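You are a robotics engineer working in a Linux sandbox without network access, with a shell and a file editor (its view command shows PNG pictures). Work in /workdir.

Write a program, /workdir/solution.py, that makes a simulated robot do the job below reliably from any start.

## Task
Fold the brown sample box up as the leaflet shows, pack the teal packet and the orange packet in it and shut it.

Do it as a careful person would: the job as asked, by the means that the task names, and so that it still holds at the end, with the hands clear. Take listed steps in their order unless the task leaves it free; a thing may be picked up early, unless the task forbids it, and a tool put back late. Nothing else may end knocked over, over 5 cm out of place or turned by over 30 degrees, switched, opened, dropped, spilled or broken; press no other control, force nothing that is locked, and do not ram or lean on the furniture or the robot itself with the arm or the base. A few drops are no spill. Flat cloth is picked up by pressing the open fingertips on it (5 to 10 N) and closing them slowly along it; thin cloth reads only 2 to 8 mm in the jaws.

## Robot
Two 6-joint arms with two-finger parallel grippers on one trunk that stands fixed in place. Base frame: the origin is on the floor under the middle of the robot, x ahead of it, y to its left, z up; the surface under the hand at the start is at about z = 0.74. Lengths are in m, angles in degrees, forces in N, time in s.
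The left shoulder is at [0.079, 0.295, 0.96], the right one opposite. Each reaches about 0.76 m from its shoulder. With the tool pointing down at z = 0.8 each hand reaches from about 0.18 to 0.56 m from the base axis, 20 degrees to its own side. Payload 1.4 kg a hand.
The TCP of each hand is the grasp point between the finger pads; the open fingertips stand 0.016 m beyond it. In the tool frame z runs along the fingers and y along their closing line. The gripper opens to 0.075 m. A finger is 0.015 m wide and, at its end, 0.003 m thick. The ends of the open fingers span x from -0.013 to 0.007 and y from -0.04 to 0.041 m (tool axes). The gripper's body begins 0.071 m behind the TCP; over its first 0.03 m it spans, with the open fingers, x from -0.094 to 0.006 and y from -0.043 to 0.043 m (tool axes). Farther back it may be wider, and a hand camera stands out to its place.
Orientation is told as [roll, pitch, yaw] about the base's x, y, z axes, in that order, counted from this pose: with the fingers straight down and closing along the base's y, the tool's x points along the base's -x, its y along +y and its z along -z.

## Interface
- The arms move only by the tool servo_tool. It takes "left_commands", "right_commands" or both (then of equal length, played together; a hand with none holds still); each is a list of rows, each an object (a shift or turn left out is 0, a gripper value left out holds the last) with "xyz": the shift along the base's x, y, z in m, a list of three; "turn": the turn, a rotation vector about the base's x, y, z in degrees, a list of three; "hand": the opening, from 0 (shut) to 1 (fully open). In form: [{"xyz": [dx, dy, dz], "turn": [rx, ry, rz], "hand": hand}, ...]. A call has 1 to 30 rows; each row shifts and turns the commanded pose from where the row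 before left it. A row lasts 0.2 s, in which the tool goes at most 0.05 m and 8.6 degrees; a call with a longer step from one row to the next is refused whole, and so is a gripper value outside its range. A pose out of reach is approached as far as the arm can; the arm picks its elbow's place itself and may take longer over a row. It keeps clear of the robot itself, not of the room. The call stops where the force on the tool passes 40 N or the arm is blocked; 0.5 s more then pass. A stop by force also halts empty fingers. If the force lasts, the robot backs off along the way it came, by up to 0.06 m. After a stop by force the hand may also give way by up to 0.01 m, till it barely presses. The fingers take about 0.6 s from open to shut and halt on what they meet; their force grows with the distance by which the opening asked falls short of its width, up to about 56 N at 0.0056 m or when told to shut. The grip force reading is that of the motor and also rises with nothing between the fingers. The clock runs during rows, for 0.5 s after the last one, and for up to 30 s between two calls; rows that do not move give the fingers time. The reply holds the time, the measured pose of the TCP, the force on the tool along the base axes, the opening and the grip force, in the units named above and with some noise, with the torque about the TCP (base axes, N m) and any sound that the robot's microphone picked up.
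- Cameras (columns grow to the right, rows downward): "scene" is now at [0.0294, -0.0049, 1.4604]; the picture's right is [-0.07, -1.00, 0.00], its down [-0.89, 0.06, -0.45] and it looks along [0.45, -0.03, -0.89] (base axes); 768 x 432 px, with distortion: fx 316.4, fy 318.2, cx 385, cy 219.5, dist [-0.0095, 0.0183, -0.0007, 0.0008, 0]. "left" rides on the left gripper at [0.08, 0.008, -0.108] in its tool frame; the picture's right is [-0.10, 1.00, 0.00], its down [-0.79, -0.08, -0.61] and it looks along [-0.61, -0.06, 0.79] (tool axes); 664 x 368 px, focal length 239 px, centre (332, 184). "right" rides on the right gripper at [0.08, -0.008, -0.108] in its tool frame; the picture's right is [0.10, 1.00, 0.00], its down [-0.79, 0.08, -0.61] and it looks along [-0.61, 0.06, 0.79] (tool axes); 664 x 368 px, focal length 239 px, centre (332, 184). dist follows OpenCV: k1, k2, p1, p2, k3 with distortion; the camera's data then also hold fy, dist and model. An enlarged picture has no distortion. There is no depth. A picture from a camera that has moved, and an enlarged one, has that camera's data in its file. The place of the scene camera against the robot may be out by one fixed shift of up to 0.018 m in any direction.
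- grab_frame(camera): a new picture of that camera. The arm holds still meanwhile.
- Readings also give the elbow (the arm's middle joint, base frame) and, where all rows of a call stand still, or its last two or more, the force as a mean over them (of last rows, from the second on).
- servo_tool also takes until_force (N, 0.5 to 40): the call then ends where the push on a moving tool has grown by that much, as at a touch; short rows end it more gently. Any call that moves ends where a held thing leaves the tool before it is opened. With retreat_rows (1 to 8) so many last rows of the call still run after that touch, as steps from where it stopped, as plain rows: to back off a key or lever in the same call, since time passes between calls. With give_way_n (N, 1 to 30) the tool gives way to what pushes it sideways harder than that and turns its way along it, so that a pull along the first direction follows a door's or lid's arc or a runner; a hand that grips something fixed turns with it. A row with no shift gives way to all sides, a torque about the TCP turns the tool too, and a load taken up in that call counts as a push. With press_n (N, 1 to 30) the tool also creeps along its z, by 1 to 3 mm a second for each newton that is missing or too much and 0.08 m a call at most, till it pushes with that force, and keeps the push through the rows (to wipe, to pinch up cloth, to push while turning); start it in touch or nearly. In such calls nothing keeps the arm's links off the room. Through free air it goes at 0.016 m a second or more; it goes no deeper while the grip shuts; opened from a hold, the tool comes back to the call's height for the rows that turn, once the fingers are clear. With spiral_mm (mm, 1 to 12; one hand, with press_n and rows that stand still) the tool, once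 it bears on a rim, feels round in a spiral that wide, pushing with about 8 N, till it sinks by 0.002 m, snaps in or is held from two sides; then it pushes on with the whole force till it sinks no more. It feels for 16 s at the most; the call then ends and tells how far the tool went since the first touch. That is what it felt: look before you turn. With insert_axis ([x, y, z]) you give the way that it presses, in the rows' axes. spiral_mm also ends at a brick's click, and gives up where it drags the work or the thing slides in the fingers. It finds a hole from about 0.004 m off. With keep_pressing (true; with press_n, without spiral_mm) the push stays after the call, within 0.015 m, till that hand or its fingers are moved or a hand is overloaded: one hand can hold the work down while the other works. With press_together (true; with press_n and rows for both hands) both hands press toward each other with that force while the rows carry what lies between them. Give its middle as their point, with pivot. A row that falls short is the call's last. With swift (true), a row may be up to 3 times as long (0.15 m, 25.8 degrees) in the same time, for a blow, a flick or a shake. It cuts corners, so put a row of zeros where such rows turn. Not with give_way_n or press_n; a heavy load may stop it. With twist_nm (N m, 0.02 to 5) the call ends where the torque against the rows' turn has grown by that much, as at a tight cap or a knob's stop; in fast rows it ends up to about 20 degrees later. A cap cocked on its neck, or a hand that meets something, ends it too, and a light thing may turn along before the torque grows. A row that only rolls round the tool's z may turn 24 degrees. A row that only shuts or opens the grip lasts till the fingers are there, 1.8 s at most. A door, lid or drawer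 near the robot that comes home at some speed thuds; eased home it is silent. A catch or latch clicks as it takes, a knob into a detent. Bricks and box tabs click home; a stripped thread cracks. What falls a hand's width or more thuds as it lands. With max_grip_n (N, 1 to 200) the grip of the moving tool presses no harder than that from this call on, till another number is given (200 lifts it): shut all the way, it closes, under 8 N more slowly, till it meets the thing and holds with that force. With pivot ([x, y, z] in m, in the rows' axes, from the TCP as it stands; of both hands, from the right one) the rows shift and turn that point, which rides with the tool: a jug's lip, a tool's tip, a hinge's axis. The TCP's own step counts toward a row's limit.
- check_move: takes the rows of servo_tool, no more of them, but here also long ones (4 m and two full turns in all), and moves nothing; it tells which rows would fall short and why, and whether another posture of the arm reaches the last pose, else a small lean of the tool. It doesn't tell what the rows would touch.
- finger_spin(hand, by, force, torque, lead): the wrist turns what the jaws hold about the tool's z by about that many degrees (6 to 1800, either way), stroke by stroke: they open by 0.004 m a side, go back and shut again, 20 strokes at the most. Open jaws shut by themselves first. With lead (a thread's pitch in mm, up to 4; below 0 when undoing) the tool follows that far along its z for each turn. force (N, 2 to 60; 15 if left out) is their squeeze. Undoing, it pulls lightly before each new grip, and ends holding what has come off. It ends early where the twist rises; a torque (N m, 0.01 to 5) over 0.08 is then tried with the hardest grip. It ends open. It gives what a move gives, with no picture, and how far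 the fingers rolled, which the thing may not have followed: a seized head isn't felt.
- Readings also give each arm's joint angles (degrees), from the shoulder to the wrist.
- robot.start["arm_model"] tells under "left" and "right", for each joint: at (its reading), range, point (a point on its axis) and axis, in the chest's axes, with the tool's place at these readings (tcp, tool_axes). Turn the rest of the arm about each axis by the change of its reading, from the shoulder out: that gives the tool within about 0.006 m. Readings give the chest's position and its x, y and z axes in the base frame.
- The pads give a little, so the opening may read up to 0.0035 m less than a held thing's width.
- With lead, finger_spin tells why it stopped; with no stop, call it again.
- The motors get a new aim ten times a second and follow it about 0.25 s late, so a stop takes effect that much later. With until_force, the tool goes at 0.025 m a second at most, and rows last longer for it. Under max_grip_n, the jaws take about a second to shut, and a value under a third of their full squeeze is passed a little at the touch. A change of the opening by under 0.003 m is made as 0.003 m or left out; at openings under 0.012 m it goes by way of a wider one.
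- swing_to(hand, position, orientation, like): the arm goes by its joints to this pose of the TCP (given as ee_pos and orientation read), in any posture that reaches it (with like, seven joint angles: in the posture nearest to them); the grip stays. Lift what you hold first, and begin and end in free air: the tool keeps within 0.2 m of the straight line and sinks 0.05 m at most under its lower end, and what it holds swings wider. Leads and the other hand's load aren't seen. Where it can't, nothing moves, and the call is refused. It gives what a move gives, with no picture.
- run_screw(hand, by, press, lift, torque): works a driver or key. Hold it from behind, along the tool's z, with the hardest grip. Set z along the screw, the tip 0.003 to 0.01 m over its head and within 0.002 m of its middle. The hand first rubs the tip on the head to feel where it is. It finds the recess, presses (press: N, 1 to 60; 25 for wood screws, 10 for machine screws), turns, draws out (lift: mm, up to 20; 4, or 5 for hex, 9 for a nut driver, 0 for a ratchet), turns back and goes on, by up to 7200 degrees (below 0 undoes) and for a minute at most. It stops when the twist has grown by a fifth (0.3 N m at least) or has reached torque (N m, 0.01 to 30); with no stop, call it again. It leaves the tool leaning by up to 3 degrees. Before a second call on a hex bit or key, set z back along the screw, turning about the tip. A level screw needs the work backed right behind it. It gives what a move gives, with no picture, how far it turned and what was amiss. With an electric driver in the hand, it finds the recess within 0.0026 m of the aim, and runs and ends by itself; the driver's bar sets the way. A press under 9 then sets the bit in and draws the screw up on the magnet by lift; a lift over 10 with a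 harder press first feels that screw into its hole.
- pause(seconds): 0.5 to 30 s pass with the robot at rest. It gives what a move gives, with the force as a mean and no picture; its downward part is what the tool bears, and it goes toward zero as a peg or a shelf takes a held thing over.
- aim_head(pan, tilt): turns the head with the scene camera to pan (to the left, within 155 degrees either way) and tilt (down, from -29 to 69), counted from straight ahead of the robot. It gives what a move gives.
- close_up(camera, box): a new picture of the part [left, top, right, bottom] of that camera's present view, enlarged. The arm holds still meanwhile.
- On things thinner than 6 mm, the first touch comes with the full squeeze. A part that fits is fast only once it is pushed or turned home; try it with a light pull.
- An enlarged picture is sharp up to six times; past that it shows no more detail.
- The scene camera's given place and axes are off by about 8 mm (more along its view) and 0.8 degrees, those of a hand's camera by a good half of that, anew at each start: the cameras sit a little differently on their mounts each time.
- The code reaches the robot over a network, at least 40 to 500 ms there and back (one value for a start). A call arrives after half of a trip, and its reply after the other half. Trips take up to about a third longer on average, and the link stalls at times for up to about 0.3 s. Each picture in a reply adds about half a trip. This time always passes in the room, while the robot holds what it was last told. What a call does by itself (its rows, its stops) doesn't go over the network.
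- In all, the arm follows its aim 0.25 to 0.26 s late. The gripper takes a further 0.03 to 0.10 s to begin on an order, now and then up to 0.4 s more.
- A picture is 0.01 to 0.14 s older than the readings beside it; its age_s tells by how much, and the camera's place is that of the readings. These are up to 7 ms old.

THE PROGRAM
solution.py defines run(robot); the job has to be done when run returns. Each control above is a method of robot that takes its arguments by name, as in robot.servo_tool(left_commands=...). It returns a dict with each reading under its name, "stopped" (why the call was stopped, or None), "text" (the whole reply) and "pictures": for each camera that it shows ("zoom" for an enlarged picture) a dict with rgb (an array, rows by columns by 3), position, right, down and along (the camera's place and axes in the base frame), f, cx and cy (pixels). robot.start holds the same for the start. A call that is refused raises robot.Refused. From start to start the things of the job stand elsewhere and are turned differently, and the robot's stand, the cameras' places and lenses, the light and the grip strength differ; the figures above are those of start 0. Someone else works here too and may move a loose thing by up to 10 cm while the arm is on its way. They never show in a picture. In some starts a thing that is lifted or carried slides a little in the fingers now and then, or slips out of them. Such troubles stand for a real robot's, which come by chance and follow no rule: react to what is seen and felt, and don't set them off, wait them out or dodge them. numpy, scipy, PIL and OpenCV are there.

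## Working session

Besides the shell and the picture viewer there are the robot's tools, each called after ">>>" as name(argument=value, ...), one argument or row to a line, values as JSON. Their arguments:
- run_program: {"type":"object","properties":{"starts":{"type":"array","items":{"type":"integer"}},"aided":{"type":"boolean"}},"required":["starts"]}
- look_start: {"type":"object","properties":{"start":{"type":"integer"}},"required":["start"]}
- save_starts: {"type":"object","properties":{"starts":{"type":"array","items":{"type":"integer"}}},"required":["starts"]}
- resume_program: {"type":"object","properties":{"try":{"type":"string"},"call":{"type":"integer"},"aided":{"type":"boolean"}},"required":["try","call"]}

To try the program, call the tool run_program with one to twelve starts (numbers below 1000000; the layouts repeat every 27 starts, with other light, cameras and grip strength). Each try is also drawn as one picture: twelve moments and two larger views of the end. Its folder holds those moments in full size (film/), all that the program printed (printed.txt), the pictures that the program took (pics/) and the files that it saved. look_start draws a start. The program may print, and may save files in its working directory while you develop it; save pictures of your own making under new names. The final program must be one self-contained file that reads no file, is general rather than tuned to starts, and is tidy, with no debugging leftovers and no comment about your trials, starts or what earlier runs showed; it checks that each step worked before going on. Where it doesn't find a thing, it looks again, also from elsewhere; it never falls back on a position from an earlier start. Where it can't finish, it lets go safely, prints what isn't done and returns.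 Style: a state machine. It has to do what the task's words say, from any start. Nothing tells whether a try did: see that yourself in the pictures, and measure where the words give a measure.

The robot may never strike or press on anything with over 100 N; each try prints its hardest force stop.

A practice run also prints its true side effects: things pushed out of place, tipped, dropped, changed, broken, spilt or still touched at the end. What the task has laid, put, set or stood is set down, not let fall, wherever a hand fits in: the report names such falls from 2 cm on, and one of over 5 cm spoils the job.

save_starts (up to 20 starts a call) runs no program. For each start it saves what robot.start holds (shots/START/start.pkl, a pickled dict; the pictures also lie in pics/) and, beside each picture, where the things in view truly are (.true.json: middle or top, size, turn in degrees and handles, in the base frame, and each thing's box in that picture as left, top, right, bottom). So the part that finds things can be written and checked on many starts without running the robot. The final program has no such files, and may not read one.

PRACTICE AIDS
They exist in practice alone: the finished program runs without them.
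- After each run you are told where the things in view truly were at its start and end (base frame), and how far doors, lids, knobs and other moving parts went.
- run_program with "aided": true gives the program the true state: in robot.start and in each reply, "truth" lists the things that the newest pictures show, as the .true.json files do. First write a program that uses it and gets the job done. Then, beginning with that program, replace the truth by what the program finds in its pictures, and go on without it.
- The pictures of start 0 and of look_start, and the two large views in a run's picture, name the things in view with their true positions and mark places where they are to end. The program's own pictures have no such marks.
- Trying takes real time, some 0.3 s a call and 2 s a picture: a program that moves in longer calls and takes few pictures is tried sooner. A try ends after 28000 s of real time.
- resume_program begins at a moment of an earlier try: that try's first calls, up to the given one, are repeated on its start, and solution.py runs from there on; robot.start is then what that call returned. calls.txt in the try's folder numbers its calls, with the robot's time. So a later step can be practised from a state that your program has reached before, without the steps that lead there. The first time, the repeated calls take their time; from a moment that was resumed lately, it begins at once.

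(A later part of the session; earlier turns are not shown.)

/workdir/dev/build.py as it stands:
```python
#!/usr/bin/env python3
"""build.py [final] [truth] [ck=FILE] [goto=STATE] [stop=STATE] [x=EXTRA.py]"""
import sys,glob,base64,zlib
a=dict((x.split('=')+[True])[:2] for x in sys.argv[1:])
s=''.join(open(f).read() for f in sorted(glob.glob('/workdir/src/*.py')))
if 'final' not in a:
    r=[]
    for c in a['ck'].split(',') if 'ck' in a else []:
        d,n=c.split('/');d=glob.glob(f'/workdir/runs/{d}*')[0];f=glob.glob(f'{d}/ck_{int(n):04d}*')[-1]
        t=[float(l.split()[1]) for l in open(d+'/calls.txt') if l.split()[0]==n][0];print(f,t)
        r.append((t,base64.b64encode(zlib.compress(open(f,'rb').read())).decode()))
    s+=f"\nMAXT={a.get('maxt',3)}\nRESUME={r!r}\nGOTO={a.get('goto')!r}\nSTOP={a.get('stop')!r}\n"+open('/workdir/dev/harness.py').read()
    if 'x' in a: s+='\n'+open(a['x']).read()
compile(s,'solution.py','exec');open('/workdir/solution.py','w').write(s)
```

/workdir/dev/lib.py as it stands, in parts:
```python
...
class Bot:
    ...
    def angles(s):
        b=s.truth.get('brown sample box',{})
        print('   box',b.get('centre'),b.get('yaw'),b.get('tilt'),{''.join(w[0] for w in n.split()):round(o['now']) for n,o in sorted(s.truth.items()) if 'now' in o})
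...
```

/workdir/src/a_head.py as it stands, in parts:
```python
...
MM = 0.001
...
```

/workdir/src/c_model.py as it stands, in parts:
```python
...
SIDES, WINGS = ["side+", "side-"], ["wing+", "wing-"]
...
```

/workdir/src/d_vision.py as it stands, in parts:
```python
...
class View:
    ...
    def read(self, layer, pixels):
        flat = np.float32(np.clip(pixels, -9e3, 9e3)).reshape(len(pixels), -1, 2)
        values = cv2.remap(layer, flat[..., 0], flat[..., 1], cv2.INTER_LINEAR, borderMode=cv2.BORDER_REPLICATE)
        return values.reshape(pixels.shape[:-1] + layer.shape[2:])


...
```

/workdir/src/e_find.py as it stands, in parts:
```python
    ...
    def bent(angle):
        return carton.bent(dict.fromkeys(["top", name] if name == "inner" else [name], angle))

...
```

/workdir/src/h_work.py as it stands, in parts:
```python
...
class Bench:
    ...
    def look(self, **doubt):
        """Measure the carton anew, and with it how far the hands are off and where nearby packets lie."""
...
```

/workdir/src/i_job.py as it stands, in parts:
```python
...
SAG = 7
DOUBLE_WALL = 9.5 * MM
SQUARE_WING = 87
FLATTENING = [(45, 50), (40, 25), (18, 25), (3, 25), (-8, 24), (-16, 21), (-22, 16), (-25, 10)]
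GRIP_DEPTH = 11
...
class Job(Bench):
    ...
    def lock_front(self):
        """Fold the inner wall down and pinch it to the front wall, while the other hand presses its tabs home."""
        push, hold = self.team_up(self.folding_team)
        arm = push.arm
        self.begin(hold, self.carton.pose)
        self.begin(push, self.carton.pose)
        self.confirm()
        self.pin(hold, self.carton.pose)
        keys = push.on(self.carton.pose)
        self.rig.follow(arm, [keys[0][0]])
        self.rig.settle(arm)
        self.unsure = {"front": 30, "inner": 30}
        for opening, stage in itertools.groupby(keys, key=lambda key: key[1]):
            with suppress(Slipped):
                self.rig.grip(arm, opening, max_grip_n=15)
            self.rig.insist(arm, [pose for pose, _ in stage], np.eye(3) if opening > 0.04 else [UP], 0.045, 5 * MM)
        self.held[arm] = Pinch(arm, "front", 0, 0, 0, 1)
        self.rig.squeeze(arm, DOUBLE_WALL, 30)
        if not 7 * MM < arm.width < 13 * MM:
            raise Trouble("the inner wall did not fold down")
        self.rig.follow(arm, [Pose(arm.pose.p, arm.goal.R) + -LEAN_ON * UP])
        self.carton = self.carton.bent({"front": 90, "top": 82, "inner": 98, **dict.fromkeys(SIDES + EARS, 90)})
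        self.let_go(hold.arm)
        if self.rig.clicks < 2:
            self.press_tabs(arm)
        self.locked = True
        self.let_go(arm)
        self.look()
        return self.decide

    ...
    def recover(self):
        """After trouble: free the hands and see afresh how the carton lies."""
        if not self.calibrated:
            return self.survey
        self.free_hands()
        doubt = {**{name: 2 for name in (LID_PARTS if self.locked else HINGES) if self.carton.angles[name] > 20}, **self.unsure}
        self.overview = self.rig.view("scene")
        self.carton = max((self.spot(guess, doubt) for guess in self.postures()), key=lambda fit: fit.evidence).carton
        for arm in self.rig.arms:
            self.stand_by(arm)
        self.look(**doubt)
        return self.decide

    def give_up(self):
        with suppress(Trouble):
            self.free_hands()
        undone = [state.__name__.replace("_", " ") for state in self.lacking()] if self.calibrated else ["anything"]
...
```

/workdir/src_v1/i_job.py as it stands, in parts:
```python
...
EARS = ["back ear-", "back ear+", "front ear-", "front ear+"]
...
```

```bash
cd /workdir && python3 - <<'E'
import re
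p='src/i_job.py';s=open(p).read()
s=s.replace('''        self.look(**doubt)
        return self.decide

    def give_up''','''        self.look(**doubt)
        if self.carton.angles["front"] > 75:
            self.carton = self.carton.bent(FOLDED_FRONT)
        return self.decide

    def give_up''')
s=s.replace('''self.carton = self.carton.bent({"front": 90, "top": 82, "inner": 98, **dict.fromkeys(SIDES + EARS, 90)})''','''self.carton = self.carton.bent(FOLDED_FRONT)''')
s=s.replace('''DOUBLE_WALL = 9.5 * MM
''','''DOUBLE_WALL = 9.5 * MM
FOLDED_FRONT = {"front": 90, "top": 82, "inner": 98, **dict.fromkeys(SIDES + EARS, 90)}
''')
open(p,'w').write(s)
E
python3 dev/build.py maxt=4; cat src/b_arm.py
```

```text
# ---------------------------------------------------------------- the arms

UPPER_ARM, FOREARM, WRIST, ELBOW_SET = 0.264, 0.25225, 0.074, 103.755
WRIST_IN_TOOL = np.array([-0.044, 0.0, -0.16625])
LOWEST = np.array([-120, -88, 14, -88, -88, -118.0])
HIGHEST = np.array([120, 118, 175, 88, 88, 118.0])
INSIDE = np.array([0.5, 0.5, 5, 0.5, 0.5, 0.5])
FRICTION_LAG = np.array([0.25, 0.85, 0.55, 0.5, 0.5, 0.35])
GREATEST_LAG = 2.8
LINK_RADII = np.array([42, 46, 60, 72, 56, 46, 42, 42, 50, 44, 36, 40, 40]) * MM
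BALL = np.array([unit(v) for v in itertools.product((-1, 0, 1), repeat=3) if any(v)])
TIP = 16 * MM
WIDE = 75 * MM


class Solid:
    """A convex piece of the hand, from rectangles (z, x from, x to, y from, y to) in mm along the tool."""

    def __init__(self, *sections):
        self.corners = np.array([[x, y, z] for z, x0, x1, y0, y1 in sections
                                 for x in (x0, x1) for y in (y0, y1)]) * MM
        self.planes = np.unique(ConvexHull(self.corners).equations.round(6), axis=0)
        self.skin = np.unique(np.vstack([steps(a, b, 12 * MM) for a, b in itertools.combinations(self.corners, 2)
                                         if (np.abs(np.array([a, b]) @ self.planes[:, :3].T + self.planes[:, 3])
                                             < 1e-5).all(0).sum() > 1]).round(4), axis=0)

    def gap(self, points):
        return (self.planes[:, :3] @ points.T + self.planes[:, 3:]).max(0).min(initial=1.0)


FINGER = [Solid((16, -5, 7, 0, 3), (-19, -38, 7, 0, 15.7)), Solid((-19, -38, 7, 0, 15.7), (-71, -94, 7, 0, 35))]
BODY = [Solid((-71, -94, 6, -43, 43), (-101, -94, 6, -43, 43)),
        Solid((-101, -94, -12, -31, 31), (-118, -94, -12, -31, 31)),
        Solid((-118, -75, -13, -31, 31), (-200, -75, -13, -31, 31)),
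        Solid((-90, 62, 100, -24, 24), (-130, 62, 100, -24, 24)),
        Solid((-105, -13, 70, -16, 16), (-130, -13, 70, -16, 16))]
FINGER_SKIN, BODY_SKIN = (np.vstack([solid.skin for solid in solids]) for solids in (FINGER, BODY))


def hand_skin(pose, opening):
    finger = FINGER_SKIN + [0, opening / 2, 0]
    return pose(np.vstack([finger, finger * [1, -1, 1], BODY_SKIN]))


def hand_gaps(pose, opening, points):
    """How far the points keep from the fingers and from the rest of the hand."""
    local = (points - pose.p) @ pose.R
    local = local[(np.abs(local - [0, 0, -0.09]) < [0.14, 0.11, 0.15]).all(1)]
    beside = np.column_stack([local[:, 0], np.abs(local[:, 1]) - opening / 2, local[:, 2]])
    return min(solid.gap(beside) for solid in FINGER), min(solid.gap(local) for solid in BODY)


def tips_at(point, R):
    """The tool pose that has the middle of the fingertips at the point."""
    return Pose(point, R).back(TIP)


def spare(joints):
    """Degrees left to the nearest joint limit, or millimetres to full stretch."""
    if joints is None:
        return -99.0
    return min((joints - LOWEST).min(), (HIGHEST - joints).min(), 64.5 * math.radians(joints[2] - LOWEST[2]) ** 2)


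class Arm:
    """One arm: its kinematics, the errors found in its readings, and what it was last told.

    Joints (degrees) are azimuth, shoulder, elbow, wrist pitch, wrist side and roll, as they read.
    Poses are true ones unless they are called read.
    """

    def __init__(self, name, reply):
        self.name = name
        self.side = 1 if name == "left" else -1
        self.foot = np.array([0.06, 0.3 * self.side, 0.96])
        self.errors, self.drift = np.zeros(6), np.zeros(6)
        self.mount = Pose()
        self.edges = np.array([-FRICTION_LAG, FRICTION_LAG])
        self.take(reply)
        self.opening = min(self.width, WIDE)
        self.forget_aim()

    def take(self, reply):
        turned = Rotation.from_euler("xyz", reply[self.name + "_orientation"], degrees=True).as_matrix()
        self.read = Pose(reply[self.name + "_ee_pos"], turned @ np.diag([-1.0, 1.0, -1.0]))
        self.joints = self.solve(self.read, stretch=True)
        self.pose = self.pose_of(self.joints)
        self.width = reply[self.name + "_gripper_width"]

    def forget_aim(self):
        self.aim, self.wanted, self.way = self.read, self.joints, np.zeros(6)

    @property
    def goal(self):
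        return self.pose_of(self.wanted)

    def chain(self, joints):
        """Elbow, end of the forearm, wrist centre and tool pose."""
        azimuth, shoulder, elbow, pitch, side, roll = np.radians(joints)
        ahead = np.array([math.cos(azimuth), math.sin(azimuth), 0.0])
        left = np.array([-ahead[1], ahead[0], 0.0])

        def rising(angle):
            return ahead * math.cos(angle) + UP * math.sin(angle)

        slope = math.pi / 2 - shoulder - elbow - pitch
        first = self.foot + 0.02 * ahead + UPPER_ARM * rising(math.pi / 2 - shoulder)
        second = first + FOREARM * rising(math.radians(ELBOW_SET) - shoulder - elbow)
        centre = second + WRIST * rising(slope)
        z = rising(slope) * math.cos(side) + left * math.sin(side)
        x, y = rising(slope - math.pi / 2), left * math.cos(side) - rising(slope) * math.sin(side)
        R = np.array([x * math.cos(roll) + y * math.sin(roll), y * math.cos(roll) - x * math.sin(roll), z]).T
        return first, second, centre, Pose(centre - R @ WRIST_IN_TOOL, R)

    def solve(self, pose, stretch=False):
        """The joints for a read pose, or None where it is too far."""
        w = pose(WRIST_IN_TOOL) - self.foot
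        azimuth = math.atan2(w[1], w[0])
        ahead = np.array([math.cos(azimuth), math.sin(azimuth), 0.0])
        x, y, z = pose.R.T
        side = math.asin(min(1.0, max(-1.0, z[1] * ahead[0] - z[0] * ahead[1])))
        slope = math.atan2(z[2], z @ ahead)
        slope -= 2 * math.pi * (slope > math.pi / 2)
        out, high = w @ ahead - 0.02 - WRIST * math.cos(slope), w[2] - WRIST * math.sin(slope)
        span = math.hypot(out, high)
        cosine = (UPPER_ARM ** 2 + span ** 2 - FOREARM ** 2) / (2 * UPPER_ARM * span)
        if cosine > 1 and not stretch:
            return None
        upper = math.atan2(high, out) + math.acos(min(1.0, cosine))
        fore = math.atan2(high - UPPER_ARM * math.sin(upper), out - UPPER_ARM * math.cos(upper))
        plain = ahead * math.sin(slope) - UP * math.cos(slope)
        set_off = math.radians(ELBOW_SET - 90)
        return np.degrees([azimuth, math.pi / 2 - upper, set_off + upper - fore, fore - set_off - slope, side,
                           math.atan2(-y @ plain, x @ plain)])

    def pose_of(self, joints):
        return self.chain(joints + self.errors + self.drift)[3]

    def joints_for(self, pose, stretch=False):
        joints = self.solve(pose, stretch)
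        return None if joints is None else joints - self.errors - self.drift

    def drifted(self, drift):
        """Note by how much the joints are off, in this posture, beyond their usual errors."""
        self.drift = drift
        self.pose = self.pose_of(self.joints)

    def play_of(self, point):
        """The shift of a point that rides on the tool, and the tool's turn, for a degree of each joint."""
        motions = [self.pose_of(self.joints + joint) @ self.pose.inverse() for joint in np.eye(6)]
        return np.transpose([[*(motion(point) - point), *twist_of(motion.R)] for motion in motions])

    def path_through(self, poses):
        """The joints along straight lines through the poses, or as near to them as the arm gets."""
        poses = [self.goal, *poses]
        poses = [pose for a, b in zip(poses, poses[1:]) for pose in a.line_to(b)]
        path = [np.clip(self.joints_for(pose, stretch=True), LOWEST + INSIDE, HIGHEST - INSIDE) for pose in poses]
        if any(self.pose_of(joints).apart(pose)[0] > 0.015 for joints, pose in zip(path, poses)):
            raise Trouble(f"the {self.name} arm cannot reach that far")
        return path

    def links(self, joints):
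        """Points along the middle of the arm, from above the elbow to the motor that stands out from the wrist."""
        elbow, end, centre, _ = self.chain(joints + self.errors + self.drift)
        square = turn(toward(joints[0] + 90), -90)
        knee = elbow + (end - elbow) * 0.14 + square @ (end - elbow) * 0.17
        motor = centre + square @ (centre - end)
        return np.vstack([np.linspace(self.foot, elbow, 6)[3:], np.linspace(knee, end, 6),
                          np.linspace(end, centre, 3)[1:], np.linspace(centre, motor, 3)[1:]])

    def bodies(self, joints, opening):
        """The hand and forearm, each convex piece as a set of points."""
        fingers = [(solid.skin + [0, opening / 2, 0]) * [1, s, 1] for solid in FINGER for s in (1, -1)]
        pose, balls = self.pose_of(joints), self.links(joints)[:, None] + LINK_RADII[:, None, None] * BALL
        return [pose(piece) for piece in fingers + [solid.skin for solid in BODY]] + list(np.hstack([balls[1:], balls[:-1]]))

    def rows_to(self, joints):
        """The rows (mostly one) that bring the arm to these joints, led ahead by what friction holds back."""
        self.way = np.clip(self.way + (joints - self.wanted) / 0.15, -1, 1)
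        self.wanted = joints
        lead = self.edges.mean(0) + self.way * (self.edges[1] - self.edges[0]) / 2
        before, self.aim = self.aim, self.chain(np.clip(joints + lead, LOWEST, HIGHEST))[3]
        shift, spin = self.aim.p - before.p, np.degrees(twist_of(self.aim.R @ before.R.T))
        count = 1 + int(max(np.linalg.norm(shift) / 0.048, np.linalg.norm(spin) / 8.4))
        return [{"xyz": (shift / count).tolist(), "turn": (spin / count).tolist()} for _ in range(count)]

    def learn_lag(self):
        """In free air: note how far each joint stopped short, and turn those that went too far."""
        lag = self.solve(self.aim, stretch=True) - self.joints
        if np.abs(lag).max() > GREATEST_LAG:
            lag = lag * GREATEST_LAG / np.abs(lag).max() / 2
            self.aim = self.chain(self.joints + lag)[3]
        for edge, sign in zip(self.edges, (-1, 1)):
            sliding = self.way * sign > 0.9
            edge[sliding] = np.clip(lag, sign * FRICTION_LAG - 1.2, sign * FRICTION_LAG + 1.2)[sliding]
        short = self.wanted - self.joints
        self.way = np.where(np.abs(short) > 0.07, np.sign(short), 0.8 * self.way)
```

>>> run_program(
  starts=[1,5,7,4,2,3,11,14],
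  aided=true,
)

```text
start 1: the program ran to its end; ended at 2123 s after 1048 calls; force stops 0; side effects: none; picture: runs/073_start1/film.png
truly, at the start (base frame, m): brown sample box middle [0.345, -0.058, 0.741], turned -70.0 degrees; teal packet middle [0.31, 0.196, 0.749], turned 116.0 degrees; brown sample box inside top [0.346, -0.057, 0.743], turned -70.0 degrees; orange packet middle [0.488, 0.175, 0.749], turned -108.0 degrees; spool of white cord middle [0.4, 0.26, 0.763], turned 180.0 degrees; brown sample box front wall middle [0.264, -0.087, 0.741], turned to -0.0 degrees (shut 90.0, open 0.0); brown sample box right side middle [0.377, -0.148, 0.741], turned to -0.0 degrees (shut 90.0, open 0.0); brown sample box right front ear middle [0.295, -0.177, 0.741], turned to -0.0 degrees (shut 90.0, open 0.0); brown sample box wall top middle [0.238, -0.096, 0.741], turned to -0.0 degrees (shut 90.0, open 0.0); brown sample box inner wall middle [0.213, -0.105, 0.741], turned to 0.0 degrees (shut 90.0, open 0.0); brown sample box back wall middle [0.425, -0.028, 0.741], turned to -0.0 degrees (shut 90.0, open 0.0); brown sample box left side middle [0.312, 0.032, 0.741], turned to -0.0 degrees (shut 90.0, open 0.0); brown sample box left front ear middle [0.23, 0.002, 0.741], turned to -0.0 degrees (shut 90.0, open 0.0); brown sample box right back ear middle [0.457, -0.118, 0.741], turned to 0.0 degrees (shut 90.0, open 0.0); brown sample box left back ear middle [0.392, 0.061, 0.741], turned to 0.0 degrees (shut 90.0, open 0.0); brown sample box left lid wing middle [0.475, 0.079, 0.741], turned to 0.0 degrees (shut 90.0, open 0.0)
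truly, at the end (base frame, m): brown sample box middle [0.434, 0.034, 0.741], turned 157.0 degrees; orange packet middle [0.402, 0.038, 0.752], turned 156.0 degrees; blue shorts middle [0.444, 0.531, 0.773], its own corners (two of the hem, then the upper outer ends) [[0.398, 0.541, 0.741], [0.407, 0.412, 0.741], [0.512, 0.412, 0.746], [0.537, 0.561, 0.742]], the middle of its top edge [0.464, 0.455, 0.741], 18% lying open; spool of white cord middle [0.4, 0.26, 0.763], turned 180.0 degrees
truly, parts that move: brown sample box front wall turns from 90 (shut) to 0 (open) degrees: -0 at the start, -0.4 to 90.8 on the way, 89.5 at the end; brown sample box right side turns from 90 (shut) to 0 (open) degrees: -0 at the start, -0 to 142.8 on the way, 90.8 at the end; brown sample box right front ear turns from 90 (shut) to 0 (open) degrees: -0 at the start, -13.4 to 150.9 on the way, 89.6 at the end; brown sample box wall top turns from 90 (shut) to 0 (open) degrees: -0 at the start, -0 to 97.9 on the way, 82.2 at the end; brown sample box inner wall turns from 90 (shut) to 0 (open) degrees: 0 at the start, 0 to 107.4 on the way, 96.9 at the end; brown sample box back wall turns from 90 (shut) to 0 (open) degrees: -0 at the start, -0.6 to 90.5 on the way, 87.3 at the end; brown sample box left side turns from 90 (shut) to 0 (open) degrees: -0 at the start, -0 to 143.8 on the way, 89.9 at the end; brown sample box left front ear turns from 90 (shut) to 0 (open) degrees: -0 at the start, -16.5 to 146.7 on the way, 89.6 at the end
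TROUBLE [463] lock_front: a move was cut short (stopped in row 1 (left hand): the held thing left the tool; the commanded pose is now the measured one) ['follow', 'drive', 'play']
TROUBLE [504] lock_front: a move was cut short (stopped in row 2 (left hand): the held thing left the tool; the commanded pose is now the measured one) ['new', 'squeeze', 'grip', 'play']
TROUBLE [920] pack: the teal packet is not where it was ['pick_up']
END 1048 real=2561 survey calibrate first_sidex3 second_side square_sidex2 turn_earx4 raise_front lock_front recover lock_front recover lock_front raise_back raise_wingx2 square_wing lay_flat square_wing lay_flat bend_flap bend_lid packx2 recover pack shut finish | (438,36) yaw 157.4 b=88 l=90 fl=90 w+=102 w-=101 gape 2.0

start 5: the program ran to its end; ended at 1934 s after 1007 calls; force stops 0; side effects: none; picture: runs/073_start5/film.png
truly, at the start (base frame, m): brown sample box middle [0.483, -0.129, 0.741], turned -102.0 degrees; teal packet middle [0.351, 0.112, 0.749], turned 103.0 degrees; brown sample box inside top [0.484, -0.13, 0.743], turned -102.0 degrees; orange packet middle [0.535, 0.099, 0.749], turned 63.0 degrees; brown sample box inner wall middle [0.346, -0.099, 0.741], turned to 0.0 degrees (shut 90.0, open 0.0); brown sample box wall top middle [0.372, -0.105, 0.741], turned to -0.0 degrees (shut 90.0, open 0.0); brown sample box front wall middle [0.399, -0.111, 0.741], turned to -0.0 degrees (shut 90.0, open 0.0); brown sample box right front ear middle [0.377, -0.204, 0.741], turned to -0.0 degrees (shut 90.0, open 0.0); brown sample box left front ear middle [0.418, -0.017, 0.741], turned to -0.0 degrees (shut 90.0, open 0.0); brown sample box right side middle [0.462, -0.223, 0.741],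 turned to -0.0 degrees (shut 90.0, open 0.0); brown sample box left side middle [0.503, -0.036, 0.741], turned to -0.0 degrees (shut 90.0, open 0.0); spool of white cord middle [0.5, 0.21, 0.763], turned 180.0 degrees; brown sample box back wall middle [0.567, -0.148, 0.741], turned to -0.0 degrees (shut 90.0, open 0.0); brown sample box right back ear middle [0.546, -0.241, 0.741], turned to 0.0 degrees (shut 90.0, open 0.0); brown sample box left back ear middle [0.586, -0.054, 0.741], turned to 0.0 degrees (shut 90.0, open 0.0); brown sample box lid middle [0.645, -0.165, 0.741], turned to -0.0 degrees (shut 90.0, open 0.0)
truly, at the end (base frame, m): brown sample box middle [0.349, -0.064, 0.741], turned -153.0 degrees; blue shorts middle [0.544, 0.48, 0.773], its own corners (two of the hem, then the upper outer ends) [[0.498, 0.491, 0.741], [0.507, 0.362, 0.741], [0.612, 0.362, 0.746], [0.637, 0.511, 0.742]], the middle of its top edge [0.564, 0.405, 0.741], 18% lying open; spool of white cord middle [0.5, 0.21, 0.763], turned 180.0 degrees; brown sample box right back ear middle [0.337, -0.136, 0.765], turned to 89.5 degrees (shut 90.0, open 0.0)
truly, parts that move: brown sample box inner wall turns from 90 (shut) to 0 (open) degrees: 0 at the start, 0 to 110.2 on the way, 97.1 at the end; brown sample box wall top turns from 90 (shut) to 0 (open) degrees: -0 at the start, -0 to 97.8 on the way, 81.9 at the end; brown sample box front wall turns from 90 (shut) to 0 (open) degrees: -0 at the start, -0 to 90.8 on the way, 89.5 at the end; brown sample box right front ear turns from 90 (shut) to 0 (open) degrees: -0 at the start, -11.5 to 149.6 on the way, 89.6 at the end; brown sample box left front ear turns from 90 (shut) to 0 (open) degrees: -0 at the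 start, -16.6 to 148.3 on the way, 89.6 at the end; brown sample box right side turns from 90 (shut) to 0 (open) degrees: -0 at the start, -0 to 141.9 on the way, 90.7 at the end; brown sample box left side turns from 90 (shut) to 0 (open) degrees: -0 at the start, -0 to 143.8 on the way, 89.1 at the end; brown sample box back wall turns from 90 (shut) to 0 (open) degrees: -0 at the start, -0.6 to 90.5 on the way, 87.4 at the end
TROUBLE [454] lock_front: the inner wall did not fold down []
TROUBLE [503] lock_front: a move was cut short (stopped in row 2 (left hand): the held thing left the tool; the commanded pose is now the measured one) ['new', 'squeeze', 'grip', 'play']
TROUBLE [549] lock_front: a move was cut short (stopped in row 2 (left hand): the held thing left the tool; the commanded pose is now the measured one) ['new', 'squeeze', 'grip', 'play']
END 1007 real=2285 survey calibrate first_sidex2 second_side square_sidex2 turn_earx4 raise_front lock_front recover lock_front recover lock_front recover lock_front raise_back raise_wingx2 square_wing lay_flat bend_flap bend_lid packx2 shut press_home finish | (355,-57) yaw -151.6 b=90 l=88 fl=90 w+=102 w-=101 gape 1.5

start 7: the program ran to its end; ended at 1664 s after 946 calls; force stops 0; side effects: none; picture: runs/073_start7/film.png
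truly, at the start (base frame, m): brown sample box middle [0.444, -0.117, 0.741], turned -79.0 degrees; teal packet middle [0.347, 0.073, 0.749], turned -172.0 degrees; brown sample box inside top [0.446, -0.117, 0.743], turned -79.0 degrees; orange packet middle [0.627, 0.088, 0.749], turned -152.0 degrees; spool of white cord middle [0.5, 0.21, 0.763], turned 180.0 degrees; brown sample box left side middle [0.426, -0.024, 0.741], turned to -0.0 degrees (shut 90.0, open 0.0); brown sample box left front ear middle [0.34, -0.041, 0.741], turned to -0.0 degrees (shut 90.0, open 0.0); brown sample box left back ear middle [0.509, -0.007, 0.741], turned to 0.0 degrees (shut 90.0, open 0.0); brown sample box left lid wing middle [0.594, -0.001, 0.741], turned to 0.0 degrees (shut 90.0, open 0.0); brown sample box front wall middle [0.36, -0.134, 0.741], turned to -0.0 degrees (shut 90.0, open 0.0); brown sample box right front ear middle [0.378, -0.228, 0.741], turned to -0.0 degrees (shut 90.0, open 0.0); brown sample box wall top middle [0.334, -0.14, 0.741], turned to -0.0 degrees (shut 90.0, open 0.0); brown sample box inner wall middle [0.307, -0.145, 0.741], turned to 0.0 degrees (shut 90.0, open 0.0); brown sample box back wall middle [0.529, -0.101, 0.741], turned to -0.0 degrees (shut 90.0, open 0.0); blue shorts middle [0.544, 0.48, 0.773], its own corners (two of the hem, then the upper outer ends) [[0.498, 0.491, 0.741], [0.507, 0.362, 0.741], [0.612, 0.362, 0.746], [0.637, 0.511, 0.742]], the middle of its top edge [0.564, 0.405, 0.741], 18% lying open; brown sample box right side middle [0.463, -0.211, 0.741], turned to -0.0 degrees (shut 90.0, open 0.0)
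truly, at the end (base frame, m): brown sample box middle [0.367, -0.082, 0.741], turned -159.0 degrees; blue shorts middle [0.544, 0.48, 0.773], its own corners (two of the hem, then the upper outer ends) [[0.498, 0.491, 0.741], [0.507, 0.362, 0.741], [0.612, 0.362, 0.746], [0.637, 0.511, 0.742]], the middle of its top edge [0.564, 0.405, 0.741], 18% lying open; brown sample box right back ear middle [0.347, -0.153, 0.765], turned to 89.4 degrees (shut 90.0, open 0.0); brown sample box back wall middle [0.39, -0.14, 0.766], turned to 87.4 degrees (shut 90.0, open 0.0); spool of white cord middle [0.5, 0.21, 0.763], turned 180.0 degrees; brown sample box right lid wing middle [0.308, -0.11, 0.772], turned to 97.2 degrees (shut 90.0, open 0.0); brown sample box right side middle [0.3, -0.108, 0.766], turned to 90.4 degrees (shut 90.0, open 0.0)
truly, parts that move: brown sample box left side turns from 90 (shut) to 0 (open) degrees: -0 at the start, -0 to 143.3 on the way, 90.5 at the end; brown sample box left front ear turns from 90 (shut) to 0 (open) degrees: -0 at the start, -14.3 to 154.6 on the way, 89.6 at the end; brown sample box left back ear turns from 90 (shut) to 0 (open) degrees: 0 at the start, -14.5 to 157.2 on the way, 89.4 at the end; brown sample box left lid wing turns from 90 (shut) to 0 (open) degrees: 0 at the start, 0 to 172 on the way, 102.7 at the end; brown sample box front wall turns from 90 (shut) to 0 (open) degrees: -0 at the start, -0 to 91.2 on the way, 89.4 at the end; brown sample box right front ear turns from 90 (shut) to 0 (open) degrees: -0 at the start, -13 to 150.8 on the way, 89.6 at the end; brown sample box wall top turns from 90 (shut) to 0 (open) degrees: -0 at the start, -0 to 97.4 on the way, 83 at the end; brown sample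 box inner wall turns from 90 (shut) to 0 (open) degrees: 0 at the start, 0 to 103.6 on the way, 96.1 at the end
TROUBLE [439] lock_front: a move was cut short (stopped in row 2 (left hand): the held thing left the tool; the commanded pose is now the measured one) ['new', 'squeeze', 'grip', 'play']
END 946 real=2063 survey calibrate first_sidex2 second_side square_sidex2 turn_earx4 raise_front lock_front recover lock_front raise_back raise_wingx2 square_wing lay_flat bend_flap bend_lid packx2 draw_near pack draw_near pack shut press_home finish | (375,-90) yaw -159.6 b=90 l=89 fl=90 w+=99 w-=104 gape 0.9

start 4: the program ran to its end; ended at 2388 s after 1209 calls; force stops 0; side effects: none; picture: runs/073_start4/film.png
truly, at the start (base frame, m): brown sample box middle [0.395, -0.08, 0.741], turned 65.0 degrees; teal packet middle [0.339, 0.148, 0.749], turned -72.0 degrees; brown sample box inside top [0.393, -0.079, 0.743], turned 65.0 degrees; orange packet middle [0.447, 0.124, 0.749], turned -124.0 degrees; brown sample box left back ear middle [0.277, -0.13, 0.741], turned to 0.0 degrees (shut 90.0, open 0.0); brown sample box left side middle [0.354, -0.167, 0.741], turned to -0.0 degrees (shut 90.0, open 0.0); brown sample box back wall middle [0.317, -0.044, 0.741], turned to -0.0 degrees (shut 90.0, open 0.0); brown sample box left lid wing middle [0.206, -0.085, 0.741], turned to 0.0 degrees (shut 90.0, open 0.0); brown sample box lid middle [0.244, -0.01, 0.741], turned to -0.0 degrees (shut 90.0, open 0.0); brown sample box left front ear middle [0.433, -0.204, 0.741], turned to -0.0 degrees (shut 90.0, open 0.0); brown sample box front wall middle [0.472, -0.116, 0.741], turned to -0.0 degrees (shut 90.0, open 0.0); brown sample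 box right back ear middle [0.358, 0.043, 0.741], turned to 0.0 degrees (shut 90.0, open 0.0); brown sample box right side middle [0.435, 0.007, 0.741], turned to -0.0 degrees (shut 90.0, open 0.0); brown sample box wall top middle [0.497, -0.128, 0.741], turned to -0.0 degrees (shut 90.0, open 0.0); brown sample box right lid wing middle [0.277, 0.068, 0.741], turned to 0.0 degrees (shut 90.0, open 0.0); brown sample box lid flap middle [0.175, 0.023, 0.741], turned to -0.0 degrees (shut 90.0, open 0.0)
truly, at the end (base frame, m): brown sample box middle [0.361, -0.082, 0.741], turned -154.0 degrees; blue shorts middle [0.494, 0.53, 0.773], its own corners (two of the hem, then the upper outer ends) [[0.448, 0.541, 0.741], [0.457, 0.412, 0.741], [0.562, 0.412, 0.746], [0.587, 0.561, 0.742]], the middle of its top edge [0.514, 0.455, 0.741], 18% lying open; spool of white cord middle [0.45, 0.26, 0.763], turned 180.0 degrees; brown sample box right back ear middle [0.347, -0.154, 0.765], turned to 89.5 degrees (shut 90.0, open 0.0); brown sample box back wall middle [0.389, -0.138, 0.766], turned to 87.4 degrees (shut 90.0, open 0.0); brown sample box right lid wing middle [0.306, -0.114, 0.773], turned to 102.1 degrees (shut 90.0, open 0.0); brown sample box right side middle [0.297, -0.114, 0.766], turned to 90.7 degrees (shut 90.0, open 0.0)
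truly, parts that move: brown sample box left back ear turns from 90 (shut) to 0 (open) degrees: 0 at the start, -17.9 to 152.9 on the way, 89.4 at the end; brown sample box left side turns from 90 (shut) to 0 (open) degrees: -0 at the start, -0 to 144.2 on the way, 90.2 at the end; brown sample box back wall turns from 90 (shut) to 0 (open) degrees: -0 at the start, -1.1 to 90.5 on the way, 87.4 at the end; brown sample box left lid wing turns from 90 (shut) to 0 (open) degrees: 0 at the start, 0 to 172 on the way, 97.8 at the end; brown sample box lid turns from 90 (shut) to 0 (open) degrees: -0 at the start, -0.9 to 92.2 on the way, 92.2 at the end; brown sample box left front ear turns from 90 (shut) to 0 (open) degrees: -0 at the start, -17.6 to 151.3 on the way, 89.6 at the end; brown sample box front wall turns from 90 (shut) to 0 (open) degrees: -0 at the start, -0.3 to 109 on the way, 89.5 at the end; brown sample box right back ear turns from 90 (shut) to 0 (open) degrees: 0 at the start, -13.5 to 149.4 on the way, 89.5 at the end
TROUBLE [537] lock_front: the tabs did not click home ['press_tabs']
TROUBLE [672] lock_front: a move was cut short (stopped in row 1 (left hand): the held thing left the tool; the commanded pose is now the measured one) ['follow', 'drive', 'play']
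END 1209 real=2848 survey calibrate first_sidex3 turn_round square_side turn_round first_side square_side turn_earx5 raise_front lock_front recover square_sidex2 lock_front recover lock_front raise_back raise_wingx2 square_wing lay_flat bend_flap bend_lid pack draw_near packx2 shut press_home finish | (358,-93) yaw -155.7 b=90 l=89 fl=90 w+=102 w-=103 gape 1.4

start 2: the program ran to its end; ended at 2427 s after 1185 calls; force stops 3, the hardest at 40 N; side effects: none; picture: runs/073_start2/film.png
truly, at the start (base frame, m): brown sample box middle [0.452, -0.204, 0.741], turned -88.0 degrees; teal packet middle [0.411, 0.045, 0.749], turned -56.0 degrees; brown sample box inside top [0.453, -0.204, 0.743], turned -88.0 degrees; orange packet middle [0.56, -0.015, 0.749], turned 22.0 degrees; spool of white cord middle [0.55, 0.16, 0.763], turned 180.0 degrees; brown sample box left front ear middle [0.361, -0.112, 0.741], turned to -0.0 degrees (shut 90.0, open 0.0); brown sample box left side middle [0.448, -0.108, 0.741], turned to -0.0 degrees (shut 90.0, open 0.0); brown sample box right front ear middle [0.368, -0.303, 0.741], turned to -0.0 degrees (shut 90.0, open 0.0); brown sample box left back ear middle [0.533, -0.105, 0.741], turned to 0.0 degrees (shut 90.0, open 0.0); brown sample box wall top middle [0.339, -0.209, 0.741], turned to -0.0 degrees (shut 90.0, open 0.0); brown sample box front wall middle [0.366, -0.207, 0.741], turned to -0.0 degrees (shut 90.0, open 0.0); brown sample box inner wall middle [0.312, -0.21, 0.741], turned to -0.0 degrees (shut 90.0, open 0.0); brown sample box right side middle [0.455, -0.3, 0.741], turned to -0.0 degrees (shut 90.0, open 0.0); brown sample box left lid wing middle [0.617, -0.113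, 0.741], turned to 0.0 degrees (shut 90.0, open 0.0); brown sample box back wall middle [0.537, -0.201, 0.741], turned to -0.0 degrees (shut 90.0, open 0.0); brown sample box right back ear middle [0.541, -0.296, 0.741], turned to 0.0 degrees (shut 90.0, open 0.0)
truly, at the end (base frame, m): brown sample box middle [0.414, -0.096, 0.741], turned -168.0 degrees; blue shorts middle [0.594, 0.43, 0.773], its own corners (two of the hem, then the upper outer ends) [[0.548, 0.441, 0.741], [0.557, 0.312, 0.741], [0.662, 0.312, 0.746], [0.687, 0.46, 0.742]], the middle of its top edge [0.614, 0.355, 0.741], 18% lying open; brown sample box back wall middle [0.427, -0.157, 0.766], turned to 87.4 degrees (shut 90.0, open 0.0); brown sample box right lid wing middle [0.352, -0.113, 0.772], turned to 98.8 degrees (shut 90.0, open 0.0); brown sample box right side middle [0.344, -0.111, 0.766], turned to 91.1 degrees (shut 90.0, open 0.0)
truly, parts that move: brown sample box left front ear turns from 90 (shut) to 0 (open) degrees: -0 at the start, -14 to 153.9 on the way, 89.6 at the end; brown sample box left side turns from 90 (shut) to 0 (open) degrees: -0 at the start, -0 to 143.1 on the way, 89.2 at the end; brown sample box right front ear turns from 90 (shut) to 0 (open) degrees: -0 at the start, -13.1 to 151.3 on the way, 89.6 at the end; brown sample box left back ear turns from 90 (shut) to 0 (open) degrees: 0 at the start, -14.3 to 137.3 on the way, 89.4 at the end; brown sample box wall top turns from 90 (shut) to 0 (open) degrees: -0 at the start, -0 to 97.9 on the way, 86.1 at the end; brown sample box front wall turns from 90 (shut) to 0 (open) degrees: -0 at the start, -0 to 91.2 on the way, 89.4 at the end; brown sample box inner wall turns from 90 (shut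) to 0 (open) degrees: -0 at the start, -0 to 106 on the way, 93.4 at the end; brown sample box right side turns from 90 (shut) to 0 (open) degrees: -0 at the start, -0 to 142.7 on the way, 91.1 at the end
TROUBLE [433] lock_front: a move was cut short (stopped in row 1 (left hand): the held thing left the tool; the commanded pose is now the measured one) ['follow', 'drive', 'play']
TROUBLE [725] bend_flap: a move was cut short (stopped in row 1 (left hand): the force on the tool passed its limit at 40 N (the readings are from after the stop); the command ['bend_on_lid', 'prepare', 'grasp', 'take', 'take', 'settle', 'settle', 'play']
TROUBLE [728] recover: a move was cut short (stopped in row 5 (left hand): the force on the tool passed its limit at 40 N (the readings are from after the stop); the command ['free_hands', 'park', 'travel', 'drive', 'play']
TROUBLE [731] recover: a move was cut short (stopped in row 7 (left hand): the force on the tool passed its limit at 40 N (the readings are from after the stop); the command ['free_hands', 'park', 'travel', 'drive', 'play']
END 1185 real=2791 survey calibrate first_sidex2 second_side square_sidex2 turn_earx4 raise_front lock_front recover lock_front raise_back raise_wingx2 square_wing lay_flat bend_flap recoverx3 bend_flap bend_lid packx2 draw_near pack shutx2 press_homex13 | (411,-91) yaw -167.3 b=90 l=87 fl=90 w+=104 w-=104 gape 2.7

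start 3: the program ran to its end; ended at 1678 s after 935 calls; force stops 0; side effects: none; picture: runs/073_start3/film.png
truly, at the start (base frame, m): brown sample box middle [0.485, -0.128, 0.741], turned -106.0 degrees; teal packet middle [0.51, 0.064, 0.749], turned 50.0 degrees; brown sample box inside top [0.487, -0.128, 0.743], turned -106.0 degrees; orange packet middle [0.336, 0.138, 0.749], turned 67.0 degrees; brown sample box right front ear middle [0.375, -0.196, 0.741], turned to -0.0 degrees (shut 90.0, open 0.0); brown sample box wall top middle [0.376, -0.097, 0.741], turned to -0.0 degrees (shut 90.0, open 0.0); brown sample box front wall middle [0.403, -0.104, 0.741], turned to -0.0 degrees (shut 90.0, open 0.0); brown sample box inner wall middle [0.35, -0.089, 0.741], turned to 0.0 degrees (shut 90.0, open 0.0); brown sample box right side middle [0.459, -0.22, 0.741], turned to -0.0 degrees (shut 90.0, open 0.0); brown sample box left front ear middle [0.427, -0.012, 0.741], turned to -0.0 degrees (shut 90.0, open 0.0); spool of white cord middle [0.5, 0.21, 0.763], turned 180.0 degrees; brown sample box right back ear middle [0.541, -0.243, 0.741], turned to 0.0 degrees (shut 90.0, open 0.0); brown sample box left side middle [0.511, -0.036, 0.741], turned to -0.0 degrees (shut 90.0, open 0.0); brown sample box back wall middle [0.568, -0.151, 0.741], turned to -0.0 degrees (shut 90.0, open 0.0); brown sample box left back ear middle [0.593, -0.059, 0.741], turned to 0.0 degrees (shut 90.0, open 0.0); brown sample box right lid wing middle [0.625, -0.255, 0.741], turned to 0.0 degrees (shut 90.0, open 0.0)
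truly, at the end (base frame, m): brown sample box middle [0.383, -0.097, 0.741], turned -156.0 degrees; blue shorts middle [0.544, 0.48, 0.773], its own corners (two of the hem, then the upper outer ends) [[0.498, 0.491, 0.741], [0.507, 0.362, 0.741], [0.612, 0.362, 0.746], [0.637, 0.511, 0.742]], the middle of its top edge [0.564, 0.405, 0.741], 18% lying open; spool of white cord middle [0.5, 0.21, 0.763], turned 180.0 degrees; brown sample box right lid wing middle [0.326, -0.126, 0.773], turned to 100.7 degrees (shut 90.0, open 0.0); brown sample box back wall middle [0.408, -0.154, 0.766], turned to 87.4 degrees (shut 90.0, open 0.0); brown sample box right side middle [0.318, -0.125, 0.766], turned to 91.1 degrees (shut 90.0, open 0.0)
truly, parts that move: brown sample box right front ear turns from 90 (shut) to 0 (open) degrees: -0 at the start, -11 to 150.4 on the way, 89.6 at the end; brown sample box wall top turns from 90 (shut) to 0 (open) degrees: -0 at the start, -0 to 98.8 on the way, 81.6 at the end; brown sample box front wall turns from 90 (shut) to 0 (open) degrees: -0 at the start, -0 to 90.9 on the way, 89.5 at the end; brown sample box inner wall turns from 90 (shut) to 0 (open) degrees: 0 at the start, 0 to 108.2 on the way, 97.5 at the end; brown sample box right side turns from 90 (shut) to 0 (open) degrees: -0 at the start, -0 to 141.7 on the way, 91.1 at the end; brown sample box left front ear turns from 90 (shut) to 0 (open) degrees: -0 at the start, -17.5 to 146.4 on the way, 89.6 at the end; brown sample box right back ear turns from 90 (shut) to 0 (open) degrees: 0 at the start, -11.2 to 149.9 on the way, 89.5 at the end; brown sample box left side turns from 90 (shut) to 0 (open) degrees: -0 at the start, -0 to 144.2 on the way, 89.7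 at the end
TROUBLE [304] turn_ear: the right arm cannot reach that far ['prepare', 'grasp', 'take', 'take', 'follow', 'path_through']
END 935 real=2167 survey calibrate first_sidex2 second_side square_sidex2 turn_earx4 recover turn_ear raise_front lock_front raise_back raise_wingx2 square_wing lay_flat bend_flap bend_lid packx2 shut press_home finish | (374,-98) yaw -156.3 b=91 l=88 fl=90 w+=102 w-=103 gape 1.2

start 11: the program ran to its end; ended at 1658 s after 970 calls; force stops 0; side effects: sample box lid is still touched; sample box left dust is still touched; picture: runs/073_start11/film.png
truly, at the start (base frame, m): brown sample box middle [0.458, -0.091, 0.741], turned -76.0 degrees; teal packet middle [0.525, 0.123, 0.749], turned 29.0 degrees; brown sample box inside top [0.46, -0.091, 0.743], turned -76.0 degrees; orange packet middle [0.68, 0.1, 0.749], turned -12.0 degrees; brown sample box inner wall middle [0.322, -0.124, 0.741], turned to -0.0 degrees (shut 90.0, open 0.0); brown sample box wall top middle [0.348, -0.118, 0.741], turned to -0.0 degrees (shut 90.0, open 0.0); brown sample box front wall middle [0.375, -0.111, 0.741], turned to -0.0 degrees (shut 90.0, open 0.0); brown sample box right front ear middle [0.396, -0.204, 0.741], turned to -0.0 degrees (shut 90.0, open 0.0); brown sample box left front ear middle [0.351, -0.019, 0.741], turned to -0.0 degrees (shut 90.0, open 0.0); brown sample box right side middle [0.481, -0.184, 0.741], turned to -0.0 degrees (shut 90.0, open 0.0); brown sample box left side middle [0.436, 0.002, 0.741], turned to -0.0 degrees (shut 90.0, open 0.0); brown sample box back wall middle [0.542, -0.071, 0.741], turned to -0.0 degrees (shut 90.0, open 0.0); brown sample box right back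 ear middle [0.564, -0.164, 0.741], turned to 0.0 degrees (shut 90.0, open 0.0); brown sample box left back ear middle [0.519, 0.022, 0.741], turned to 0.0 degrees (shut 90.0, open 0.0); blue shorts middle [0.594, 0.48, 0.773], its own corners (two of the hem, then the upper outer ends) [[0.548, 0.491, 0.741], [0.557, 0.362, 0.741], [0.662, 0.362, 0.746], [0.687, 0.51, 0.742]], the middle of its top edge [0.614, 0.405, 0.741], 18% lying open; brown sample box lid middle [0.62, -0.052, 0.741], turned to -0.0 degrees (shut 90.0, open 0.0)
truly, at the end (base frame, m): brown sample box middle [0.404, -0.161, 0.778], turned -75.0 degrees; teal packet middle [0.525, 0.123, 0.749], turned 29.0 degrees; orange packet middle [0.68, 0.1, 0.749], turned -12.0 degrees; brown sample box left lid wing middle [0.542, -0.065, 0.756], turned to 122.1 degrees (shut 90.0, open 0.0); brown sample box right lid wing middle [0.573, -0.183, 0.759], turned to 97.2 degrees (shut 90.0, open 0.0); brown sample box lid middle [0.554, -0.121, 0.741], turned to 0.0 degrees (shut 90.0, open 0.0); brown sample box lid flap middle [0.627, -0.102, 0.742], turned to 0.2 degrees (shut 90.0, open 0.0); brown sample box back wall middle [0.476, -0.142, 0.741], turned to 36.1 degrees (shut 90.0, open 0.0); brown sample box right back ear middle [0.475, -0.188, 0.762], turned to 88.7 degrees (shut 90.0, open 0.0); brown sample box left back ear middle [0.453, -0.101, 0.763], turned to 87.7 degrees (shut 90.0, open 0.0); brown sample box right side middle [0.436, -0.226, 0.797], turned to 90.5 degrees (shut 90.0, open 0.0); brown sample box left side middle [0.4, -0.088, 0.797], turned to 88.9 degrees (shut 90.0, open 0.0); brown sample box wall top middle [0.386, -0.166, 0.851], turned to 84.3 degrees (shut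 90.0, open 0.0); brown sample box inner wall middle [0.376, -0.168, 0.83], turned to 94.8 degrees (shut 90.0, open 0.0); brown sample box front wall middle [0.37, -0.17, 0.834], turned to 89.4 degrees (shut 90.0, open 0.0); spool of white cord middle [0.55, 0.21, 0.763], turned 180.0 degrees
truly, parts that move: brown sample box inner wall turns from 90 (shut) to 0 (open) degrees: -0 at the start, -0 to 101.4 on the way, 94.8 at the end; brown sample box wall top turns from 90 (shut) to 0 (open) degrees: -0 at the start, -0 to 98 on the way, 84.3 at the end; brown sample box front wall turns from 90 (shut) to 0 (open) degrees: -0 at the start, -0.2 to 91.8 on the way, 89.4 at the end; brown sample box right front ear turns from 90 (shut) to 0 (open) degrees: -0 at the start, -14.6 to 147.4 on the way, 89.6 at the end; brown sample box left front ear turns from 90 (shut) to 0 (open) degrees: -0 at the start, -14.5 to 155.2 on the way, 89.6 at the end; brown sample box right side turns from 90 (shut) to 0 (open) degrees: -0 at the start, -0 to 143.4 on the way, 90.5 at the end; brown sample box left side turns from 90 (shut) to 0 (open) degrees: -0 at the start, -0 to 143.4 on the way, 88.9 at the end; brown sample box back wall turns from 90 (shut) to 0 (open) degrees: -0 at the start, -0.9 to 80.2 on the way, 36.1 at the end
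TROUBLE [485] lock_front: the tabs did not click home ['press_tabs']
TROUBLE [564] lock_front: a move was cut short (stopped in row 1 (left hand): the held thing left the tool; the commanded pose is now the measured one) ['follow', 'drive', 'play']
TROUBLE [633] lock_front: a move was cut short (stopped in row 4 (left hand): the held thing left the tool; the commanded pose is now the measured one) ['let_go', 'withdraw', 'follow', 'drive', 'play']
TROUBLE [921] square_wing: the left arm cannot reach that far ['new', 'insist', 'follow', 'path_through']
TROUBLE [970] square_wing: the left arm cannot reach that far ['new', 'insist', 'follow', 'path_through']
END 970 real=2103 survey calibrate first_sidex3 second_side square_sidex2 turn_earx4 raise_front lock_front recover lock_front recover lock_front recover lock_front raise_back raise_wingx2 square_wing lay_flat square_wing recover square_wing | (396,-162) yaw -75.5 tilt 35 b=35 w+=97 w-=59 gape 145.2

start 14: the program ran to its end; ended at 2113 s after 1284 calls; force stops 0; side effects: none; picture: runs/073_start14/film.png
truly, at the start (base frame, m): brown sample box middle [0.502, -0.093, 0.741], turned -117.0 degrees; teal packet middle [0.331, 0.104, 0.749], turned -108.0 degrees; brown sample box inside top [0.503, -0.094, 0.743], turned -117.0 degrees; orange packet middle [0.585, 0.099, 0.749], turned 171.0 degrees; brown sample box right front ear middle [0.38, -0.138, 0.741], turned to -0.0 degrees (shut 90.0, open 0.0); brown sample box right side middle [0.458, -0.178, 0.741], turned to -0.0 degrees (shut 90.0, open 0.0); brown sample box front wall middle [0.426, -0.054, 0.741], turned to -0.0 degrees (shut 90.0, open 0.0); brown sample box wall top middle [0.402, -0.041, 0.741], turned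 to -0.0 degrees (shut 90.0, open 0.0); brown sample box inner wall middle [0.378, -0.029, 0.741], turned to 0.0 degrees (shut 90.0, open 0.0); blue shorts middle [0.544, 0.48, 0.773], its own corners (two of the hem, then the upper outer ends) [[0.498, 0.491, 0.741], [0.507, 0.362, 0.741], [0.612, 0.362, 0.746], [0.637, 0.511, 0.742]], the middle of its top edge [0.564, 0.405, 0.741], 18% lying open; brown sample box right back ear middle [0.534, -0.217, 0.741], turned to 0.0 degrees (shut 90.0, open 0.0); brown sample box back wall middle [0.578, -0.133, 0.741], turned to -0.0 degrees (shut 90.0, open 0.0); brown sample box left front ear middle [0.468, 0.032, 0.741], turned to -0.0 degrees (shut 90.0, open 0.0); brown sample box left side middle [0.546, -0.008, 0.741], turned to -0.0 degrees (shut 90.0, open 0.0); brown sample box right lid wing middle [0.613, -0.246, 0.741], turned to 0.0 degrees (shut 90.0, open 0.0); brown sample box lid middle [0.65, -0.17, 0.741], turned to -0.0 degrees (shut 90.0, open 0.0)
truly, at the end (base frame, m): brown sample box middle [0.451, -0.015, 0.741], turned 154.0 degrees; brown sample box inside top [0.451, -0.017, 0.743], turned 154.0 degrees; blue shorts middle [0.544, 0.48, 0.773], its own corners (two of the hem, then the upper outer ends) [[0.498, 0.491, 0.741], [0.507, 0.362, 0.741], [0.612, 0.362, 0.746], [0.637, 0.511, 0.742]], the middle of its top edge [0.564, 0.405, 0.741], 18% lying open; spool of white cord middle [0.5, 0.21, 0.763], turned 180.0 degrees
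truly, parts that move: brown sample box right front ear turns from 90 (shut) to 0 (open) degrees: -0 at the start, -7.1 to 149.4 on the way, 89.6 at the end; brown sample box right side turns from 90 (shut) to 0 (open) degrees: -0 at the start, -0 to 139.9 on the way, 90.6 at the end; brown sample box front wall turns from 90 (shut) to 0 (open) degrees: -0 at the start, -1 to 91.1 on the way, 89.4 at the end; brown sample box wall top turns from 90 (shut) to 0 (open) degrees: -0 at the start, -0 to 99 on the way, 83.2 at the end; brown sample box inner wall turns from 90 (shut) to 0 (open) degrees: 0 at the start, 0 to 109.4 on the way, 96 at the end; brown sample box right back ear turns from 90 (shut) to 0 (open) degrees: 0 at the start, -7.4 to 152.6 on the way, 89.5 at the end; brown sample box back wall turns from 90 (shut) to 0 (open) degrees: -0 at the start, -0.8 to 90.5 on the way, 87.4 at the end; brown sample box left front ear turns from 90 (shut) to 0 (open) degrees: -0 at the start, -13.6 to 151.1 on the way, 89.6 at the end
TROUBLE [360] turn_ear: the right fingers did not close on the back ear- ['prepare', 'grasp', 'take', 'take']
TROUBLE [495] lock_front: a move was cut short (stopped in row 1 (left hand): the held thing left the tool; the commanded pose is now the measured one) ['press_tabs', 'pin', 'follow', 'drive', 'play']
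TROUBLE [538] lock_front: a move was cut short (stopped in row 3 (left hand): the held thing left the tool; the commanded pose is now the measured one) ['follow', 'drive', 'play']
TROUBLE [832] bend_flap: the left arm cannot reach that far ['bend_on_lid', 'prepare', 'grasp', 'take', 'take', 'follow', 'path_through']
END 1284 real=2555 survey calibrate first_sidex4 second_side square_sidex2 turn_earx5 recover turn_ear raise_front lock_front recover lock_front recover lock_front raise_back raise_wingx2 square_wing lay_flat bend_flap recover bend_flap bend_lid pack draw_near packx2 draw_near pack draw_near pack shut press_homex13 | (442,-18) yaw 154.2 b=87 l=89 fl=90 w+=103 w-=103 gape 3.4
```

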